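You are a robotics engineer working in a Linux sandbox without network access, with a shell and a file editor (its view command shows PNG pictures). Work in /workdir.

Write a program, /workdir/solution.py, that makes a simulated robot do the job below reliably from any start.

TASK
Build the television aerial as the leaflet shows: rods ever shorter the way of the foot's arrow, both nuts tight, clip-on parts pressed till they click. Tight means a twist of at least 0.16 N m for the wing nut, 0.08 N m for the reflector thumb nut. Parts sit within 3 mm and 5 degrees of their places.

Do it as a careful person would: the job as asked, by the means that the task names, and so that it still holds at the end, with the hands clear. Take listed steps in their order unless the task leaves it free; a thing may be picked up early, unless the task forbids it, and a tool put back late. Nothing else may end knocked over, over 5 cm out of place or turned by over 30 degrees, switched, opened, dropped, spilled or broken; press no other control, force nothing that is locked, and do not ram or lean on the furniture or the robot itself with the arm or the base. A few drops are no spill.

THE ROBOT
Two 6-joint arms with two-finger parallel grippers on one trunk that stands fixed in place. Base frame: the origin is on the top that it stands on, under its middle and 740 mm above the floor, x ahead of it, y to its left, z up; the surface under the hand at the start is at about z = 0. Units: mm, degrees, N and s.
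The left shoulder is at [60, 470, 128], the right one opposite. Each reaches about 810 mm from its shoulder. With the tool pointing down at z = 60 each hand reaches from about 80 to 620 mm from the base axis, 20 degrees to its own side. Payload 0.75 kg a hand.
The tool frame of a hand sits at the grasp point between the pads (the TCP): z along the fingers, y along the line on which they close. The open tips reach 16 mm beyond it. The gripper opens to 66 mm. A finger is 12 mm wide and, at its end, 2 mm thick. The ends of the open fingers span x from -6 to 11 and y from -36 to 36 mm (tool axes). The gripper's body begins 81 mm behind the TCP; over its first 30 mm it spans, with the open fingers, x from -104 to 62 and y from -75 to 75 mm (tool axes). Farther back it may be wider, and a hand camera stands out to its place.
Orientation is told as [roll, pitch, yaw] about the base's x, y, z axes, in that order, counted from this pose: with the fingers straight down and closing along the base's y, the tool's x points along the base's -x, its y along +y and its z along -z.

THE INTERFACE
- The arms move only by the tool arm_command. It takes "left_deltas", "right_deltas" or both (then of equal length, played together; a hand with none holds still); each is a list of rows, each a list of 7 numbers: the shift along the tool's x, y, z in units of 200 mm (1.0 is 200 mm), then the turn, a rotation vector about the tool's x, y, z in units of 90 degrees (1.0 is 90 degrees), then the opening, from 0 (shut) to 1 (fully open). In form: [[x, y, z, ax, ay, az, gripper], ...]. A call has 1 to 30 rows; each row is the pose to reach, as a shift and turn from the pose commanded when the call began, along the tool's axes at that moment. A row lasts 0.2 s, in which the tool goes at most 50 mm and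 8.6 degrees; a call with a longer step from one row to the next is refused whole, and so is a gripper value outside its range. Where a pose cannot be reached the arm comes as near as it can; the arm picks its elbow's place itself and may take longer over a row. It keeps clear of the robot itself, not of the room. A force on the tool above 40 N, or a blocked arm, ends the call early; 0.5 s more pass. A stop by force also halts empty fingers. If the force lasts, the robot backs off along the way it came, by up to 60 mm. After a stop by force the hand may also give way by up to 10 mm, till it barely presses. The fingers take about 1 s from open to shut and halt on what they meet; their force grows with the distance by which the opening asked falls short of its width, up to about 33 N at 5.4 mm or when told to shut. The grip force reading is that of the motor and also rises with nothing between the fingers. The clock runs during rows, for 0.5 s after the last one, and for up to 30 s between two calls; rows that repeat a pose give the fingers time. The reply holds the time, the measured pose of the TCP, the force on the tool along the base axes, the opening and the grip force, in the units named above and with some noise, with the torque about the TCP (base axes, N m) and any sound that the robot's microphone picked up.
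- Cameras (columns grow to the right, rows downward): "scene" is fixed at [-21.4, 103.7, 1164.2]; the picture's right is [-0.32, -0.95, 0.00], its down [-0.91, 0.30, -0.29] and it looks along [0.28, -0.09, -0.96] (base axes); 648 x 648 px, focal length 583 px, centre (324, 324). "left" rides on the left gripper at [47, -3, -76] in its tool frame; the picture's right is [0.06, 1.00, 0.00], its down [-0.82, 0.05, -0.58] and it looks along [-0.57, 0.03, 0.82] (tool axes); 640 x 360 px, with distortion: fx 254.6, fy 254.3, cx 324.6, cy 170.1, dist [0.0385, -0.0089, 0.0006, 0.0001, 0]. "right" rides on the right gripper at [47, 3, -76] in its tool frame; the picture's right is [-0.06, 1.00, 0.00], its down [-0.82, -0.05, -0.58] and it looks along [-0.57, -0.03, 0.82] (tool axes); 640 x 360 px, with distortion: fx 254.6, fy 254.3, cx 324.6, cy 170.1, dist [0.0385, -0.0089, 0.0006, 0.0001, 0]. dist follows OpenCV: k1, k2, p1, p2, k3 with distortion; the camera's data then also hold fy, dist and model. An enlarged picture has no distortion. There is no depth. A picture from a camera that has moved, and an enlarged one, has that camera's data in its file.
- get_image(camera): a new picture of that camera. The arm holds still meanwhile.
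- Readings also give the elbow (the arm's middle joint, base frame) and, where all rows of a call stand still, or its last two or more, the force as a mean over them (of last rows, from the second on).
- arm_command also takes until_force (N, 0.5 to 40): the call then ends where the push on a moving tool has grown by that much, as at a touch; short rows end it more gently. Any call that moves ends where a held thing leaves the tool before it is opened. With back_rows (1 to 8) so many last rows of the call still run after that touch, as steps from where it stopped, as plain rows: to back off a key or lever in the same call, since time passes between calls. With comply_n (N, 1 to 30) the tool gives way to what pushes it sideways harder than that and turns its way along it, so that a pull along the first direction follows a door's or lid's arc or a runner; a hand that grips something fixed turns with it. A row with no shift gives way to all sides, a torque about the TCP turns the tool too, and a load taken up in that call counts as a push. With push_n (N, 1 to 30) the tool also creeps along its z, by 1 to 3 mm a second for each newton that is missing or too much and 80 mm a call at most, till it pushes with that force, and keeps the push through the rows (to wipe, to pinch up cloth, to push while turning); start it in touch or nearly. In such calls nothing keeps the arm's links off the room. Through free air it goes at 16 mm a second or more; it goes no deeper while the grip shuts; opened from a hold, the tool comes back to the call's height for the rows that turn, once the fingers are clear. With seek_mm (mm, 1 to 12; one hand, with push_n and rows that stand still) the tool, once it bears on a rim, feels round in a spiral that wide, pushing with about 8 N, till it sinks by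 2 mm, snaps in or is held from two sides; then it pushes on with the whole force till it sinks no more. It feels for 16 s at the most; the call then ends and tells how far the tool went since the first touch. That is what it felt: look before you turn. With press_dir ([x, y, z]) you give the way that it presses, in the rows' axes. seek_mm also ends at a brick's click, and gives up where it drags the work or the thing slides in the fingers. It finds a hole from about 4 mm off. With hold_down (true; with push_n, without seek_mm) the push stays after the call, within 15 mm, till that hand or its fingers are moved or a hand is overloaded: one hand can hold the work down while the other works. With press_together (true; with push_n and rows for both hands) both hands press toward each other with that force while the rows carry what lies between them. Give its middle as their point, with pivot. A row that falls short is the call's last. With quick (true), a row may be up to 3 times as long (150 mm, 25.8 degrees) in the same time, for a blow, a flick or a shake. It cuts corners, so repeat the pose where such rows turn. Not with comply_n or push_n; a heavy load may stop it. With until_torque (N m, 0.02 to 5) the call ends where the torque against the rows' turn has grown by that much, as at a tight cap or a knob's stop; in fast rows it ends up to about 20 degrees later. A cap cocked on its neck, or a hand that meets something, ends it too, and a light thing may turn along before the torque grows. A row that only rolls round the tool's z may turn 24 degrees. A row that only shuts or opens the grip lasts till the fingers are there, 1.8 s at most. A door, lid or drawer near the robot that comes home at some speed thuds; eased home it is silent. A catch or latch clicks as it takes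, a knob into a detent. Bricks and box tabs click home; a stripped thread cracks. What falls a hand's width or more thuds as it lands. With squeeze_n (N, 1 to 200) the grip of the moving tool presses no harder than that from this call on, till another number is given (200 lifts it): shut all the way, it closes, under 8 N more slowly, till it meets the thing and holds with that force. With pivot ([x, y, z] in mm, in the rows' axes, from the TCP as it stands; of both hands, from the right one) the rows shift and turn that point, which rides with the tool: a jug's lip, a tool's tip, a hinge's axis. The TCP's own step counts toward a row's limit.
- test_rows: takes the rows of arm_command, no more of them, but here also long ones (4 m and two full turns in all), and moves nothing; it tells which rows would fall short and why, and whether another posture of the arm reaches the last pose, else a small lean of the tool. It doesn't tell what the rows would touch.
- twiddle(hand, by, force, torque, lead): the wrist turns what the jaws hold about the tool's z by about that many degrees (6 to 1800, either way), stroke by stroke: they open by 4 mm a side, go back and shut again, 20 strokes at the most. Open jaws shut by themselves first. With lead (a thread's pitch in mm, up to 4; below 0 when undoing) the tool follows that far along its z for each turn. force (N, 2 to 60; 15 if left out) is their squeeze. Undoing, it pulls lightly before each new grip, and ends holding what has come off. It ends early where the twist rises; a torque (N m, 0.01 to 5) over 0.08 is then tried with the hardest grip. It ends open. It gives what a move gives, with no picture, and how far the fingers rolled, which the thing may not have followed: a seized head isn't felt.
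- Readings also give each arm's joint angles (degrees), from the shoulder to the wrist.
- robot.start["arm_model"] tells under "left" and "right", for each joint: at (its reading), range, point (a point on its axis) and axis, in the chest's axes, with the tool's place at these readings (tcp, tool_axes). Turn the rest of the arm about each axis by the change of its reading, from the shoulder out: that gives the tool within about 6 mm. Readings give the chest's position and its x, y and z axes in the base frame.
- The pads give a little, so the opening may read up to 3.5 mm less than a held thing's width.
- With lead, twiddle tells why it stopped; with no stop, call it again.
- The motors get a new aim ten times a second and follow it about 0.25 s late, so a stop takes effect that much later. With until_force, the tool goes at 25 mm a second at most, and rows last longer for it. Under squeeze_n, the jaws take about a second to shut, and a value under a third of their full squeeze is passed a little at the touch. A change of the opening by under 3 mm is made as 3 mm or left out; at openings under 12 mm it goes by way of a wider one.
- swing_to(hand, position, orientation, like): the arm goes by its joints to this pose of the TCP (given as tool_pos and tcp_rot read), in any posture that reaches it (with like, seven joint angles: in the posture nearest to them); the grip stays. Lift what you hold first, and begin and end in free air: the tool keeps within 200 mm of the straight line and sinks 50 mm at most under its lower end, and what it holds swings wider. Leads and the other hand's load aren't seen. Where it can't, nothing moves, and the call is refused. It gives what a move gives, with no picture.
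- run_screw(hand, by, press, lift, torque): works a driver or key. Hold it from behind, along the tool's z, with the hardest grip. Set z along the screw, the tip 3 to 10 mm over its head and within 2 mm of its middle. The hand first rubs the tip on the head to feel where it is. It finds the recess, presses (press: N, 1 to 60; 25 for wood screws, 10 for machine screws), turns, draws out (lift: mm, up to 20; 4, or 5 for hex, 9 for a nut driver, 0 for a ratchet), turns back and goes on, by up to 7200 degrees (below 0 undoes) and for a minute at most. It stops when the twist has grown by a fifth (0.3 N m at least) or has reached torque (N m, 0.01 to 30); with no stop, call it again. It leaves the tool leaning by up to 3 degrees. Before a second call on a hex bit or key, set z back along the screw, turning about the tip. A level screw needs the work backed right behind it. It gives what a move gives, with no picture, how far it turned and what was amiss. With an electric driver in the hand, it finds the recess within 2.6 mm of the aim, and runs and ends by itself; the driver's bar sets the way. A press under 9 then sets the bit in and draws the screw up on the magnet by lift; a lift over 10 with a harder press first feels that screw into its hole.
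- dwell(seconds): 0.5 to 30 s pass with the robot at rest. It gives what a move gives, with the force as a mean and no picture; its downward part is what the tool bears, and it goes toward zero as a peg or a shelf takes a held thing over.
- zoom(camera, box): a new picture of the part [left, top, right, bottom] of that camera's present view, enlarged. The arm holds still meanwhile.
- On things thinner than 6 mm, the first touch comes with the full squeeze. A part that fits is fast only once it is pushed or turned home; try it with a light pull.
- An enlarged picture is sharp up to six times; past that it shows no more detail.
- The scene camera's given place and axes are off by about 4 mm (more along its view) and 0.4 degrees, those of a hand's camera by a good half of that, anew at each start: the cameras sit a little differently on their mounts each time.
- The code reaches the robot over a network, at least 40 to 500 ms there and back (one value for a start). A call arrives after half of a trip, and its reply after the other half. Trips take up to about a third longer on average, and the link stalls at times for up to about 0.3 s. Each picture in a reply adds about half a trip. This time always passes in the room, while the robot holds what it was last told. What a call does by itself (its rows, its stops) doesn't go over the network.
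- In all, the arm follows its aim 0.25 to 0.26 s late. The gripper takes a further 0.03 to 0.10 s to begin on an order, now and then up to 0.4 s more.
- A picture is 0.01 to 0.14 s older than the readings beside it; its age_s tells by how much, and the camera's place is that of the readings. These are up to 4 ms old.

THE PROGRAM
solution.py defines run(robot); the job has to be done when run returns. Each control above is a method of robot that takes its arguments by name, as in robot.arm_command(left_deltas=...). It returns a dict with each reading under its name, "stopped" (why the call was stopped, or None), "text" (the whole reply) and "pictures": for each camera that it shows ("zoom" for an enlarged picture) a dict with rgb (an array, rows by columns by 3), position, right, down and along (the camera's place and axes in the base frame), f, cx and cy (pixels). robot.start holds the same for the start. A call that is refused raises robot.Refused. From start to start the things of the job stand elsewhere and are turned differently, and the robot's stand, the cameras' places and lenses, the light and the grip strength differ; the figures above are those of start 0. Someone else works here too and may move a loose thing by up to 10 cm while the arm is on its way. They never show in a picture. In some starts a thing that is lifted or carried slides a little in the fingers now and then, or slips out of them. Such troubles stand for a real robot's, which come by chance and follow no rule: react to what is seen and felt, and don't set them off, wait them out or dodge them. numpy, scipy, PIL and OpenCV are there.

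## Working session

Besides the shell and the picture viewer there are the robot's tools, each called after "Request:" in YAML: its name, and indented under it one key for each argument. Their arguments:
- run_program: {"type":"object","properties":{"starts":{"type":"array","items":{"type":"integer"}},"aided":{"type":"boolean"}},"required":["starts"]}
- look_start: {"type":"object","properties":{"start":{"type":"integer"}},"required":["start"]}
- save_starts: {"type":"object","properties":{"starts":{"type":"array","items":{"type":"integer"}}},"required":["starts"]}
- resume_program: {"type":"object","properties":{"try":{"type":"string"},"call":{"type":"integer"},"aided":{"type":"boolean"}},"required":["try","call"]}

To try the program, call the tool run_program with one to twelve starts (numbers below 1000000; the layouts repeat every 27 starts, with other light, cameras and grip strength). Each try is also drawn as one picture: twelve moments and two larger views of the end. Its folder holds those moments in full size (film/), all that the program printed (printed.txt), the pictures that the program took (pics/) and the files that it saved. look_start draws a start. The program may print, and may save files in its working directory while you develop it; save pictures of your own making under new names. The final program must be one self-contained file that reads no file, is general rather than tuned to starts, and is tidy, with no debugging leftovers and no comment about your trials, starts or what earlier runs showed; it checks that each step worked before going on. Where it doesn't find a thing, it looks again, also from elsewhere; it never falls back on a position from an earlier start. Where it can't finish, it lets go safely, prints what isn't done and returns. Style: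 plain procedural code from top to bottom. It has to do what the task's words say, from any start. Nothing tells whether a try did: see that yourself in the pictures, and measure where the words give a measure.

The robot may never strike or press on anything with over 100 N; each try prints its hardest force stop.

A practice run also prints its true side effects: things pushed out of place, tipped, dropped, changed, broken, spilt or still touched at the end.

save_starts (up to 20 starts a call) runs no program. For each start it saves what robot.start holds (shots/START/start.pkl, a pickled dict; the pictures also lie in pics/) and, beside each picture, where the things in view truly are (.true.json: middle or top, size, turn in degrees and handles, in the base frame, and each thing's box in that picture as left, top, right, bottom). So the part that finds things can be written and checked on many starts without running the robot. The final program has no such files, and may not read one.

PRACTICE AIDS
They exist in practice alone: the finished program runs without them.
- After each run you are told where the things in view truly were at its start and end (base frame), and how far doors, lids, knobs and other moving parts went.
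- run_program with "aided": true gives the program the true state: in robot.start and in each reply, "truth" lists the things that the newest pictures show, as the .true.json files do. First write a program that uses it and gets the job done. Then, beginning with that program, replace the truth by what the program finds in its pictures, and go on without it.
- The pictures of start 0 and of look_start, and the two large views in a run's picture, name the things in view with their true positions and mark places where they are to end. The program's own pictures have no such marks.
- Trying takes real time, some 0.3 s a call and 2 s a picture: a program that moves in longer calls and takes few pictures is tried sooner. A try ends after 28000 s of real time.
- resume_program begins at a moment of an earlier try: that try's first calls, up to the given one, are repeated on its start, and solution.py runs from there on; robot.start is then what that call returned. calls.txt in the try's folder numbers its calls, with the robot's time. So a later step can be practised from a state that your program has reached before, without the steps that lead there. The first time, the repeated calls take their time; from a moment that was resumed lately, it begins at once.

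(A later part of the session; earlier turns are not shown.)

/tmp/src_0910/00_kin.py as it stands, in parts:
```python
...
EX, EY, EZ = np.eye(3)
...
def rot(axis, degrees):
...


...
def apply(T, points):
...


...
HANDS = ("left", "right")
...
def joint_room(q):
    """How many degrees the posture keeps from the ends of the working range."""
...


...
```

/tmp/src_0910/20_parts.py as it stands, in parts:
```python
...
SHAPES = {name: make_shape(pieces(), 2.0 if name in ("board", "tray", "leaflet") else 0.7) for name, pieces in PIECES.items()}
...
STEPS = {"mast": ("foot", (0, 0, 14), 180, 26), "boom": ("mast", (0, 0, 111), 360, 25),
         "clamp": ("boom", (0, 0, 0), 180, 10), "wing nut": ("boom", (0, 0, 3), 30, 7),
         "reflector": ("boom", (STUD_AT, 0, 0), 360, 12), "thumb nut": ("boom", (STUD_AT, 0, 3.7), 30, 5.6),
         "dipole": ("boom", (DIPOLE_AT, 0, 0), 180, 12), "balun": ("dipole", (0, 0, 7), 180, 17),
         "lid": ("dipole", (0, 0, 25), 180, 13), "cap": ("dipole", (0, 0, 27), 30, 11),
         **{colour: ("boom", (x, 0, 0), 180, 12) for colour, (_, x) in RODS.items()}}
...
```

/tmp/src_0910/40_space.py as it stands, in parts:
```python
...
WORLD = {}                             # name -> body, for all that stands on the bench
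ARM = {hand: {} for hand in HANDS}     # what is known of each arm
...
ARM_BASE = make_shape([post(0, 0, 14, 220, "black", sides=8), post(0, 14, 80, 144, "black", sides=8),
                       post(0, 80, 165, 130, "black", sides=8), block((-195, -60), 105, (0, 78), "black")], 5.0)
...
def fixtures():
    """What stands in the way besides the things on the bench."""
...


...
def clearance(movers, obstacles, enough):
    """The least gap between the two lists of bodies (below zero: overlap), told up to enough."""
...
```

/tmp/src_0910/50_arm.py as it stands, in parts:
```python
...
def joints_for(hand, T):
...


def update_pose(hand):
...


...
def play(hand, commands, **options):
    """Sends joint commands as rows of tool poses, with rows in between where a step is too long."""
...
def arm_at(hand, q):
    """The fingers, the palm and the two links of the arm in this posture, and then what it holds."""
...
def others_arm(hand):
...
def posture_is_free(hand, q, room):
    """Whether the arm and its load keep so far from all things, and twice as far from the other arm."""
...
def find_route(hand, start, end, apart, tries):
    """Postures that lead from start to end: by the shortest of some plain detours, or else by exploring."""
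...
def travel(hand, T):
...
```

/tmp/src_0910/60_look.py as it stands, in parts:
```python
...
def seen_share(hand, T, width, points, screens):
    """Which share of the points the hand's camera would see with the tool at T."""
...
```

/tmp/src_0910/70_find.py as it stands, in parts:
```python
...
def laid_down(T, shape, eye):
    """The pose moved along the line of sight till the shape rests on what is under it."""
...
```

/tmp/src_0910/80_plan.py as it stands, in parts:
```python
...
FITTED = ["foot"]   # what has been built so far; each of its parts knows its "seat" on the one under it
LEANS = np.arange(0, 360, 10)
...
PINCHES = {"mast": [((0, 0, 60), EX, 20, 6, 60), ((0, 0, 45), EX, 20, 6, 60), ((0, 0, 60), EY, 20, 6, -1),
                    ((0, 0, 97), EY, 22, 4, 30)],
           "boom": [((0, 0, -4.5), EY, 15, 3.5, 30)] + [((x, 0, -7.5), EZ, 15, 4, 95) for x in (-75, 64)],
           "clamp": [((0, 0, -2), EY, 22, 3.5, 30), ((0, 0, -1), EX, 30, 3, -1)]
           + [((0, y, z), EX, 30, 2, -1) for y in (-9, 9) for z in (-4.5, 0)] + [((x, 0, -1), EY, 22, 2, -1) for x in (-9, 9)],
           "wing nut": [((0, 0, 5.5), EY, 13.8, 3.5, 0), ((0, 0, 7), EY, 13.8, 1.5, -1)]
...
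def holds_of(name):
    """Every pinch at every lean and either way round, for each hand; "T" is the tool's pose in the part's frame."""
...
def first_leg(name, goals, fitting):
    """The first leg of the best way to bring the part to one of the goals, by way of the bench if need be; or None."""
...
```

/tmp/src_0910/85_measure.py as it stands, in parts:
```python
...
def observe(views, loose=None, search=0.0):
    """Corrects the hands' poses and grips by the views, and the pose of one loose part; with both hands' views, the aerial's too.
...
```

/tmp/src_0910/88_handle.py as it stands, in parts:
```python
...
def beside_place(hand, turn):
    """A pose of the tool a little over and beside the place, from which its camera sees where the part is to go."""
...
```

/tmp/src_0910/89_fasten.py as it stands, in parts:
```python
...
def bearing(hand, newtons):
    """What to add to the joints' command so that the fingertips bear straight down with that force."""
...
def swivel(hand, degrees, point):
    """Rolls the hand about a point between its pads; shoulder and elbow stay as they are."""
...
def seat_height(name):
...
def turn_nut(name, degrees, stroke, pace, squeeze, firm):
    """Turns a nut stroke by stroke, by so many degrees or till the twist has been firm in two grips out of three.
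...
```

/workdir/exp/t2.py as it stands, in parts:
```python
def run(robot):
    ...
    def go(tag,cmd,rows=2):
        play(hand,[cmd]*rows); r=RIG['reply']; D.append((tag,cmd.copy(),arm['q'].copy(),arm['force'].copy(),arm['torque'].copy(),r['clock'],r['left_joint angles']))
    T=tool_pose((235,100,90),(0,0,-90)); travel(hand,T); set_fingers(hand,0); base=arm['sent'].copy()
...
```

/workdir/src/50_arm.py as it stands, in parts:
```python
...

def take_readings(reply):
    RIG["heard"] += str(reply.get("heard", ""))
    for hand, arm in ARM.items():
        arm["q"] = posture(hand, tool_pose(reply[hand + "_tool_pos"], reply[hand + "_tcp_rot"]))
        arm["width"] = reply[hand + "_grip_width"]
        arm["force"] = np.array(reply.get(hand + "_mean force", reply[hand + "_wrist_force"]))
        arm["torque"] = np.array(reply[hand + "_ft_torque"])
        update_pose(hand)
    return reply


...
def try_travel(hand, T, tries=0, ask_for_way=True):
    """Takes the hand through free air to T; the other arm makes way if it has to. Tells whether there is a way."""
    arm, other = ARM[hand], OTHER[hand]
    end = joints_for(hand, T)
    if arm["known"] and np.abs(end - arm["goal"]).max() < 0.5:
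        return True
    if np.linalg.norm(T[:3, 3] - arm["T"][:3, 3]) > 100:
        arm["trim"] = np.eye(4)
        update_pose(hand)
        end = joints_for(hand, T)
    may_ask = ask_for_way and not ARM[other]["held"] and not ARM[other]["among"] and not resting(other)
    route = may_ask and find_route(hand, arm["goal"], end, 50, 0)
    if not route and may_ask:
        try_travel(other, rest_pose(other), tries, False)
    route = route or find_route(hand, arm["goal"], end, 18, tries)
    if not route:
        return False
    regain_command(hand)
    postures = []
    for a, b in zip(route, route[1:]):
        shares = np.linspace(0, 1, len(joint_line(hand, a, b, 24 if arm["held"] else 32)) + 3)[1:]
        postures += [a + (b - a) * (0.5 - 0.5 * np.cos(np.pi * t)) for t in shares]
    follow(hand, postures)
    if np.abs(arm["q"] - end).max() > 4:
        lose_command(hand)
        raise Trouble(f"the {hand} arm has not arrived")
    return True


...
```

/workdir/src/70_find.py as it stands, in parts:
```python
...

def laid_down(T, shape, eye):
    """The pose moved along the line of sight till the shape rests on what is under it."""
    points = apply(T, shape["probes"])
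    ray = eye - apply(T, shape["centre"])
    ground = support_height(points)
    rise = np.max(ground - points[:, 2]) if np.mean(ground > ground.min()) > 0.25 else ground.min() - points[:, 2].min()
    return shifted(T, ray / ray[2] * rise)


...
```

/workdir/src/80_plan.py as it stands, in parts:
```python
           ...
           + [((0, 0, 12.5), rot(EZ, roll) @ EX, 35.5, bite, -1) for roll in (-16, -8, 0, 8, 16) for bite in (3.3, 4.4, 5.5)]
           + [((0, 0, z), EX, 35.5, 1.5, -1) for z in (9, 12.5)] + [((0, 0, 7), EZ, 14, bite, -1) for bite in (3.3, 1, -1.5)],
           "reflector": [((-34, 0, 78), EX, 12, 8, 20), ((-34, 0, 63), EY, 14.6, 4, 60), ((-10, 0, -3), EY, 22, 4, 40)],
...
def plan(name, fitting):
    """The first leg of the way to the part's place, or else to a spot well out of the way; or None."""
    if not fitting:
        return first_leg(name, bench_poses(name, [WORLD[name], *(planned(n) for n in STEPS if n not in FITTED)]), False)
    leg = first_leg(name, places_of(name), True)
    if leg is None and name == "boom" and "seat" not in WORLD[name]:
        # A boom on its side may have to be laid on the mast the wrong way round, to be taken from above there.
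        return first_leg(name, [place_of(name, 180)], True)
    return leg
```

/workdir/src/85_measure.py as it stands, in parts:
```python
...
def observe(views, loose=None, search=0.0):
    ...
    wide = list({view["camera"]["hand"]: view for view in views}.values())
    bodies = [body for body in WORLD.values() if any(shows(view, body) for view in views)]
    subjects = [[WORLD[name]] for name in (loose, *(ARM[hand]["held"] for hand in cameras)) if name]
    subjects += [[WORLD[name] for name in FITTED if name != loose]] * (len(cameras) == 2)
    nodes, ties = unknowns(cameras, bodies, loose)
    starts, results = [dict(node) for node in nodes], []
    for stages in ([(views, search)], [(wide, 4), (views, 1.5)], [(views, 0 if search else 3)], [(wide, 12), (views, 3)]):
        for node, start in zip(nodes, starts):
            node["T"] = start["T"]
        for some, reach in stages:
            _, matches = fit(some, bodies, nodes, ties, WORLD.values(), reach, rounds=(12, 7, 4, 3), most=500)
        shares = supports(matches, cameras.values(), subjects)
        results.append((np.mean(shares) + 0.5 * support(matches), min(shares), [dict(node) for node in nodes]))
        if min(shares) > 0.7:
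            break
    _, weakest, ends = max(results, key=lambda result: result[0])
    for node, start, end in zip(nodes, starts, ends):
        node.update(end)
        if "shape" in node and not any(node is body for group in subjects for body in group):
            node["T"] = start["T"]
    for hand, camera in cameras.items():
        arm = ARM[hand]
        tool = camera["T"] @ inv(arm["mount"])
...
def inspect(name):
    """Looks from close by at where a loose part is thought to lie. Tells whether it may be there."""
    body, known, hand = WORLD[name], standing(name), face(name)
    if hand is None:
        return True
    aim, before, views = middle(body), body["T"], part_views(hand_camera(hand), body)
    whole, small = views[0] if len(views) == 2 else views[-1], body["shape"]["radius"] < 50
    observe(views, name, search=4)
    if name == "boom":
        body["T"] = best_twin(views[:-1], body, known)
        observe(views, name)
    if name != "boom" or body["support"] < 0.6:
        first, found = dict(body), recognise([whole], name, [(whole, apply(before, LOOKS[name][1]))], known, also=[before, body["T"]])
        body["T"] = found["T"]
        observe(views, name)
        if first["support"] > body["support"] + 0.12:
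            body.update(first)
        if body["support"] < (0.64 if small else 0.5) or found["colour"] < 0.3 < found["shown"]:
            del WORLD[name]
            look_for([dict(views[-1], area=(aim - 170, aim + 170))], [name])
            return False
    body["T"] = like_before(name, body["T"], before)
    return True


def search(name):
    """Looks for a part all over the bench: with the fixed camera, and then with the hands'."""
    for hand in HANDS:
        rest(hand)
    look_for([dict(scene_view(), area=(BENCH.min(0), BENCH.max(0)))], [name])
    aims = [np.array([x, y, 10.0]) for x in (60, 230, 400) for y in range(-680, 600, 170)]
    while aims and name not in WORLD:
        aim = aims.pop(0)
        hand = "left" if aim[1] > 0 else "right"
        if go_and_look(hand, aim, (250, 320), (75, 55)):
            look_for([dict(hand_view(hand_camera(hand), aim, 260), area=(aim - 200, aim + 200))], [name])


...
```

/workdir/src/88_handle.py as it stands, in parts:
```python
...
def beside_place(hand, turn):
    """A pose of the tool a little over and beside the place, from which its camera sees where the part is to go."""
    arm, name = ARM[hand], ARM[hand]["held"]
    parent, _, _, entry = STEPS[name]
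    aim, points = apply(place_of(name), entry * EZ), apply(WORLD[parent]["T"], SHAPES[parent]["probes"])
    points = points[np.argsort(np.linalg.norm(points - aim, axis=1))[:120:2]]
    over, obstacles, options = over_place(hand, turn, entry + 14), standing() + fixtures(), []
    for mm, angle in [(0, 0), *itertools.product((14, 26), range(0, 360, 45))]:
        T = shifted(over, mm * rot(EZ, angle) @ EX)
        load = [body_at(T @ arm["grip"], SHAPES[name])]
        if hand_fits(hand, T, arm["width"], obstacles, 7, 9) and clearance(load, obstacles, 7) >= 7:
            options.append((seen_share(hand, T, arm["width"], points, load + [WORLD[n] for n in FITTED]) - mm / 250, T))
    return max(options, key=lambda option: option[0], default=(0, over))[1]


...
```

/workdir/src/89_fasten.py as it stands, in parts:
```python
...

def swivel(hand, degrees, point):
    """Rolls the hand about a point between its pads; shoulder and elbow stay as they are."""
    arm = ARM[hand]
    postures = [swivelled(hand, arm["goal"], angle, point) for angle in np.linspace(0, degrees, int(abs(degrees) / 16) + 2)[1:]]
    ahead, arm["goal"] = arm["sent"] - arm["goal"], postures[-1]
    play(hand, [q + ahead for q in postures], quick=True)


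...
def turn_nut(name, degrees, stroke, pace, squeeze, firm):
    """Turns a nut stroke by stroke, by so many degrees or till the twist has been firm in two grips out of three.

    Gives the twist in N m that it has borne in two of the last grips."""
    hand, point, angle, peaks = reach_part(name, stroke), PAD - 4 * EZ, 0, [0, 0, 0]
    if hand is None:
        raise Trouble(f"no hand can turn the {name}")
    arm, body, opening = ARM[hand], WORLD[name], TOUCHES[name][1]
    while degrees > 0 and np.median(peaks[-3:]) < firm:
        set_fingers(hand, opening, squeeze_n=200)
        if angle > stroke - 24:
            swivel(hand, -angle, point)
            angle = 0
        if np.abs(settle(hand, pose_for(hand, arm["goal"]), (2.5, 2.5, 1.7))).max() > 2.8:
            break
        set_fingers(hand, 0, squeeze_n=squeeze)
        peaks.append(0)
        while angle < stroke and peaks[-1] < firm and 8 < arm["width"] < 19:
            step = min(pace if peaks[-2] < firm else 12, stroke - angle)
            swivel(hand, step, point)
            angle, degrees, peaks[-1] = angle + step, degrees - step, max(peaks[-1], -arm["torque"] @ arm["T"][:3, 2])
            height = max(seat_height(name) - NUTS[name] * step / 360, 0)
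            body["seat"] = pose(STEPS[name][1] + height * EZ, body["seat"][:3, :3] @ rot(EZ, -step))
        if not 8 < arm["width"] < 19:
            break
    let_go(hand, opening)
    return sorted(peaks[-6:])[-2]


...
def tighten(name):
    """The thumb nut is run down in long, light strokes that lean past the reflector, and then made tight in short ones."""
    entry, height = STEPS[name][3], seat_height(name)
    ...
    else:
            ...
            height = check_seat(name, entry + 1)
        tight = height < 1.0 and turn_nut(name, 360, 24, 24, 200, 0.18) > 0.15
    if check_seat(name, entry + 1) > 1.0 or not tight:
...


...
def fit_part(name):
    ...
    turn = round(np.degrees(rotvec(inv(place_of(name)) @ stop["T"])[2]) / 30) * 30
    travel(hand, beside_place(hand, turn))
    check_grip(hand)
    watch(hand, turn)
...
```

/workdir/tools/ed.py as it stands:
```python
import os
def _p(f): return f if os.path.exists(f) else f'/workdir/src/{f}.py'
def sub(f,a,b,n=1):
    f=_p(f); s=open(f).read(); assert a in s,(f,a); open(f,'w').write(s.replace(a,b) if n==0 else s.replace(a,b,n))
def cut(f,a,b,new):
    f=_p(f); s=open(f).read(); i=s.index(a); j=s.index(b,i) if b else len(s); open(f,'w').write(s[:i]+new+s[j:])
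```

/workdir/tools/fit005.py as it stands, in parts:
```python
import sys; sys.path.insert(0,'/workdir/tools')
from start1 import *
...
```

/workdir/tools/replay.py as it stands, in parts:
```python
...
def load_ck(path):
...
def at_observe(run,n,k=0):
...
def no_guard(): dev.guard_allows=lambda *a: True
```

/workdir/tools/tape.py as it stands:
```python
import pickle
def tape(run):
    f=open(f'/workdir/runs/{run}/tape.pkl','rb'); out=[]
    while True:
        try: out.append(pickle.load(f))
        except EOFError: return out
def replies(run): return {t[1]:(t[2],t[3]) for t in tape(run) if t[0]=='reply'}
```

```bash
cd /workdir && cat > /tmp/a.py <<'E'
import sys,re; sys.path.insert(0,'/workdir/tools')
from replay import *
import time
no_guard()
R=replies('042_start9'); print([ (k,R[k][1]['left_grip_width']) for k in range(979,985) if R[k][1] and 'left_grip_width' in R[k][1]])
for run,ck,hand in (('042_start9','fail2','right'),('042_start15','fail1','left')):
    load_ck(f'/workdir/runs/{run}/ck_{ck}.pkl'); arm=ARM[hand]; name=arm['held']
    def why(q):
        mine=arm_at(hand,q); things={**{n:b for n,b in WORLD.items() if n!=name},**{f'fix{i}':b for i,b in enumerate(fixtures())},**{f'oth{i}':b for i,b in enumerate(others_arm(hand))}}
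        return [(['f','f','palm','up','low','load'][i],n,round(float(c),1)) for i,m in enumerate(mine) for n,b in things.items() if (c:=clearance([m],[b],8))<8 and not(i in(3,4) and b['shape'] is ARM_BASE)], round(clearance(mine[5:],mine[3:5],20),1)
    print(run,name,arm['q'],arm['goal'],why(arm['goal']))
    arm['trim']=np.eye(4); update_pose(hand); print('untrimmed',why(arm['goal']),posture_is_free(hand,arm['goal'],.5))
    for turn in (0,180):
        q=joints_for(hand,beside_place(hand,turn)); t=time.time(); print(turn,q,why(q),posture_is_free(hand,q,.5), bool(find_route(hand,arm['goal'],q,18,0)),time.time()-t)
E
python /tmp/a.py
```

```text
[(980, 28.1), (981, 28.1), (982, 28.1), (983, 10.9), (984, 27.7)]
042_start9 red [  7.66   1.53 118.01  -1.12  59.86   6.52] [  7.71   1.62 118.09  -1.07  59.87   6.61] ([], 20)
untrimmed ([], 20) True
0 [  56.42   35.9    45.67    1.7    99.41 -126.9 ] ([], 20) True True 0.21271443367004395
180 [51.87 40.82 36.88  3.48 99.86 48.88] ([], 20) True True 0.13477802276611328
042_start15 boom [  61.91   -4.22  126.58    2.74   58.05 -113.13] [  61.87   -4.02  126.32    2.83   58.18 -113.08] ([], 20)
untrimmed ([], 20) True
0 [ 56.27  35.81  45.52   3.63  98.64 -33.11] ([], 20) True True 0.13286757469177246
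180 [ 55.92  33.88  48.88   3.75  97.14 146.56] ([], 20) True True 0.27809929847717285
```

```bash
cd /workdir && cat > /tmp/a.py <<'E'
import sys,re; sys.path.insert(0,'/workdir/tools')
from replay import *
import time
no_guard()
for run,ck,hand,n in (('042_start9','fail2','right',1123),('042_start15','fail1','left',184)):
    R=replies(run); print([(k,R[k][0],R[k][1].get('left_joint angles'),R[k][1].get('right_joint angles')) for k in (n+1,n+2,n+3)])
    load_ck(f'/workdir/runs/{run}/ck_{ck}.pkl'); arm=ARM[hand]; name=arm['held']
    views,_,_=at_observe(run,n); observe(views,search=3)
    Ts=[beside_place(hand,turn) for turn in (0,180)]
    load_ck(f'/workdir/runs/{run}/ck_{ck}.pkl'); arm=ARM[hand]
    print(arm['trim'][:3,3])
    for T in Ts:
        q=joints_for(hand,T); print(q,joint_room(q),posture_is_free(hand,q,.5),clearance(arm_at(hand,q),others_arm(hand),60), bool(find_route(hand,arm['goal'],q,18,0)))
E
python /tmp/a.py; grep -B1 -A0 "> pick_up" runs/042_start9/log.txt | grep -A1 "^\[11[01]" | cut -c1-200;
```

```text
[(1124, 'swing_to', [52.7, 41.1, 0.0, 24.5, -1.9, 115.6, 138.9], [7.7, 1.7, 0.0, 118.0, -1.1, 59.9, 6.5]), (1125, 'arm_command', [-8.5, -42.0, 0.0, 121.9, 0.3, 95.3, -0.5], [7.7, 1.6, 0.0, 118.0, -1.2, 59.8, 6.5]), (1126, 'arm_command', [-7.8, -41.9, 0.0, 121.9, 0.0, 95.3, 0.1], [7.7, 1.6, 0.0, 118.0, -1.2, 59.8, 6.5])]
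[0. 0. 0.]
[  57.26   50.56   18.33    1.7   112.08 -126.13] -3.6695182629432637 False 60 False
[ 55.42  51.41  16.67   3.41 109.38  52.63] -5.325040224249751 False 60 False
[(185, 'swing_to', [62.0, -4.1, 0.0, 126.5, 2.7, 58.0, -113.1], [40.6, 8.8, 0.0, 119.5, 69.5, 31.1, -98.5]), (186, 'arm_command', [62.0, -4.1, 0.0, 126.5, 2.7, 58.0, -113.1], [-7.9, -41.8, 0.0, 122.4, -0.1, 94.9, 0.5]), (187, 'arm_command', [62.0, -4.1, 0.0, 126.5, 2.7, 58.0, -113.1], [-7.9, -41.8, 0.0, 122.4, -0.1, 94.9, 0.2])]
[0. 0. 0.]
[ 51.68  52.43  14.38   3.62 113.15 -37.71] -7.615657636210589 False 60 False
[ 55.92  33.88  48.88   3.75  97.14 146.56] 24.44305680402954 True 60 True
[1110] < plan leg(right w14/19 at [ 381. -431.   18.] lean 5 up 1.0 out 40 q45 -> right w14/26 at [359. -13. 133.] lean 0 up 1.0 out 1 q19 last True)
[1110] > pick_up red right w14/19 at [ 381. -431.   18.] lean 5 up 1.0 out 40 q45
--
```

```bash
cd /workdir && cat > /tmp/p.py <<'E'
import sys; sys.path.insert(0,'/workdir/tools')
from ed import *
sub('80_plan',"""           + [((0, 0, z), EX, 35.5, 1.5, -1) for z in (9, 12.5)] + [((0, 0, 7), EZ, 14, bite, -1) for bite in (3.3, 1, -1.5)],""",
"""           + [((0, 0, z), EX, 35.5, 1.5, -1) for z in (9, 12.5)] + [((0, 0, 5.5), EZ, 11.5, bite, -1) for bite in (2, 0.5, -1.5)]
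           + [((0, 0, 3), rot(EZ, yaw) @ EY, 13.8, 2, -1) for yaw in (-40, -20, 20, 40)],""")
sub('85_measure',"""            node["T"] = start["T"]
    for hand, camera in cameras.items():
        arm = ARM[hand]
        tool =""","""            node["T"] = start["T"]
    if loose and len(cameras) == 1:
        body = WORLD[loose]
        body["T"] = max(body["T"], laid_down(body["T"], body["shape"], views[0]["camera"]["T"][:3, 3], 25), key=lambda T: T[2, 3])
    for hand, camera in cameras.items():
        arm = ARM[hand]
        tool =""")
sub('70_find','''def laid_down(T, shape, eye):
    """The pose moved along the line of sight till the shape rests on what is under it."""
    points = apply(T, shape["probes"])
''','''def laid_down(T, shape, eye, reach=np.inf):
    """The pose moved along the line of sight till the shape, or so much of it round its middle, rests on what is under it."""
    points = apply(T, shape["probes"][np.linalg.norm(shape["probes"] - shape["centre"], axis=1) < reach])
''')
sub('85_measure','''first["support"] > body["support"] + 0.12:''','''first["support"] > body["support"] + (0.12 if small else -0.03):''')
sub('89_fasten','''def swivel(hand, degrees, point):
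    """Rolls the hand about a point between its pads; shoulder and elbow stay as they are."""''','''def swivel(hand, degrees, point, newtons=0):
    """Rolls the hand about a point between its pads, bearing down meanwhile; shoulder and elbow stay as they are."""''')
sub('89_fasten','''    play(hand, [q + ahead for q in postures], quick=True)''','''    commands = [q + ahead + bearing(hand, newtons) for q in postures]
    play(hand, commands + [postures[-1] + ahead] * (newtons > 0), quick=True)''')
sub('89_fasten','''            swivel(hand, step, point)
''','''            swivel(hand, step, point, 4 * (seat_height(name) > STEPS[name][3] - 3))
''')
sub('89_fasten','turn_nut(name, 360, 24, 24, 200, 0.18) > 0.15','turn_nut(name, 360, 32, 16, 200, 0.2) > 0.145')
sub('50_arm','''        arm["trim"] = np.eye(4)
        update_pose(hand)
        end = joints_for(hand, T)''','''        forget_trim(hand)
        end = joints_for(hand, T)''')
sub('50_arm','''def take_readings(reply):''','''def forget_trim(hand):
    """Drops the correction that the camera has given to the hand's pose: it holds only near where it was measured."""
    ARM[hand]["trim"] = np.eye(4)
    update_pose(hand)


def take_readings(reply):''')
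sub('80_plan','''    if not fitting:
        return first_leg(name, bench_poses''','''    for hand in HANDS:
        forget_trim(hand)
    if not fitting:
        return first_leg(name, bench_poses''')
sub('89_fasten','''    travel(hand, beside_place(hand, turn))
    check_grip''','''    forget_trim(hand)
    travel(hand, beside_place(hand, turn))
    check_grip''')
sub('88_handle','''            options.append((seen_share(hand, T, arm["width"], points, load + [WORLD[n] for n in FITTED]) - mm / 250, T))''','''            seen = seen_share(hand, T, arm["width"], points, load + [WORLD[n] for n in FITTED])
            options.append((seen - mm / 250 - max(12 - joint_room(joints_for(hand, T)), 0) / 20, T))''')
E
python /tmp/p.py && cat > /tmp/a.py <<'E'
import sys; sys.path.insert(0,'/workdir/tools')
from replay import *
for name in STEPS: print(name,int((np.linalg.norm(SHAPES[name]['probes']-SHAPES[name]['centre'],axis=1)<25).sum()),end='; ')
name='wing nut'
H=[h for h in holds_of(name) if h['hand']=='left']; n=2*len(LEANS)
for i,p in enumerate(PINCHES[name]):
    if i>17: print(p,[int(l) for l,h in zip(LEANS,H[i*n:i*n+len(LEANS)]) if h['clear']])
E
python /tmp/a.py; grep -h "SEAT thumb" runs/042_*/log.txt | awk 'NR%3==1' | sed -E 's/ +/ /g' | cut -c1-70 | head -12
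```

```text
mast 56; boom 76; clamp 166; wing nut 98; reflector 49; thumb nut 128; dipole 252; balun 219; lid 106; cap 140; red 161; orange 160; yellow 160; green 161; blue 160; white 161; ((0, 0, 12.5), array([1., 0., 0.]), 35.5, 1.5, -1) [0, 10, 20, 30, 40, 50, 60, 70, 80, 90, 100, 110, 120, 130, 140, 150, 160, 170, 180, 190, 200, 210, 220, 230, 240, 250, 260, 270, 280, 290, 300, 310, 320, 330, 340, 350]
((0, 0, 5.5), array([0., 0., 1.]), 11.5, 2, -1) []
((0, 0, 5.5), array([0., 0., 1.]), 11.5, 0.5, -1) [0, 10, 180, 190]
((0, 0, 5.5), array([0., 0., 1.]), 11.5, -1.5, -1) [0, 10, 170, 180, 190, 200]
((0, 0, 3), array([0.64, 0.77, 0.  ]), 13.8, 2, -1) [160, 170, 180, 190, 200, 210]
((0, 0, 3), array([0.34, 0.94, 0.  ]), 13.8, 2, -1) [0, 10, 20, 30, 40, 50, 60, 70, 80, 90, 100, 110, 120, 130, 140, 150, 160, 170, 180, 190, 200, 210, 220, 230, 240, 250, 260, 270, 280, 290, 300, 310, 320, 330, 340, 350]
((0, 0, 3), array([-0.34,  0.94,  0.  ]), 13.8, 2, -1) [0, 10, 20, 30, 40, 50, 60, 70, 80, 90, 100, 110, 120, 130, 140, 150, 160, 170, 180, 190, 200, 210, 220, 230, 240, 250, 260, 270, 280, 290, 300, 310, 320, 330, 340, 350]
((0, 0, 3), array([-0.64,  0.77,  0.  ]), 13.8, 2, -1) [160, 180, 190, 200, 210]
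[1761] SEAT thumb nut False [ 0.17 -0.21 4.33] [-0.37 0.12 -0. ] 0.88
[578] SEAT thumb nut False [ 0.06 -0.07 4.28] [-0.29 0.02 -0. ] 0.89
[675] SEAT thumb nut False [-0.03 -0.02 4.03] [-0.07 0.08 -0. ] 0.87
[669] SEAT thumb nut False [ 0.12 -0.14 4.24] [-0.27 -0.06 0. ] 0.88
[1818] SEAT thumb nut False [-0.01 -0.09 4.02] [-0.5 -0.02 0. ] 0.82
[669] SEAT thumb nut False [-0.09 -0.02 4.18] [ 0.17 -0.13 -0. ] 0.86
[989] SEAT thumb nut False [-0.14 0. 4.14] [-0.45 -0.06 0. ] 0.86
[670] SEAT thumb nut False [ 0.16 -0.11 4.33] [-0.31 -0.12 0. ] 0.87
[679] SEAT thumb nut False [ 0.07 -0.05 4.17] [-0.31 -0.39 0. ] 0.85
[620] SEAT thumb nut False [0.26 0.03 4.3 ] [ 0.03 -0.16 -0. ] 0.89
```

```bash
cd /workdir; ls; wc -l src/*; grep -n "PINCHES" -r src | head; cat tools/mk.sh
```

```text
cal005.pkl
dims.json
exp
pics
runs
shots
solution.py
src
start0
tools
worlds
   125 src/00_kin.py
    99 src/10_solids.py
   159 src/20_parts.py
   233 src/30_vision.py
    93 src/40_space.py
   336 src/50_arm.py
   109 src/60_look.py
   325 src/70_find.py
   149 src/75_survey.py
   272 src/80_plan.py
   239 src/85_measure.py
   196 src/88_handle.py
   245 src/89_fasten.py
    78 src/90_job.py
  2658 total
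src/80_plan.py:10:PINCHES = {"mast": [((0, 0, 60), EX, 20, 6, 60), ((0, 0, 45), EX, 20, 6, 60), ((0, 0, 60), EY, 20, 6, -1),
src/80_plan.py:68:        for (point, axis, width, bite, most), sign, lean in itertools.product(PINCHES[name], (1, -1), LEANS):
#!/bin/bash
# mk.sh args...: mock runs on two cores
cd /workdir; rm -f /tmp/mock/out_*; printf '%s\n' "$@" | xargs -P 2 -I{} sh -c 'python tools/mock.py {} > /tmp/mock/out_{} 2>&1'; for a in "$@"; do cut -c1-330 /tmp/mock/out_$a; done
```

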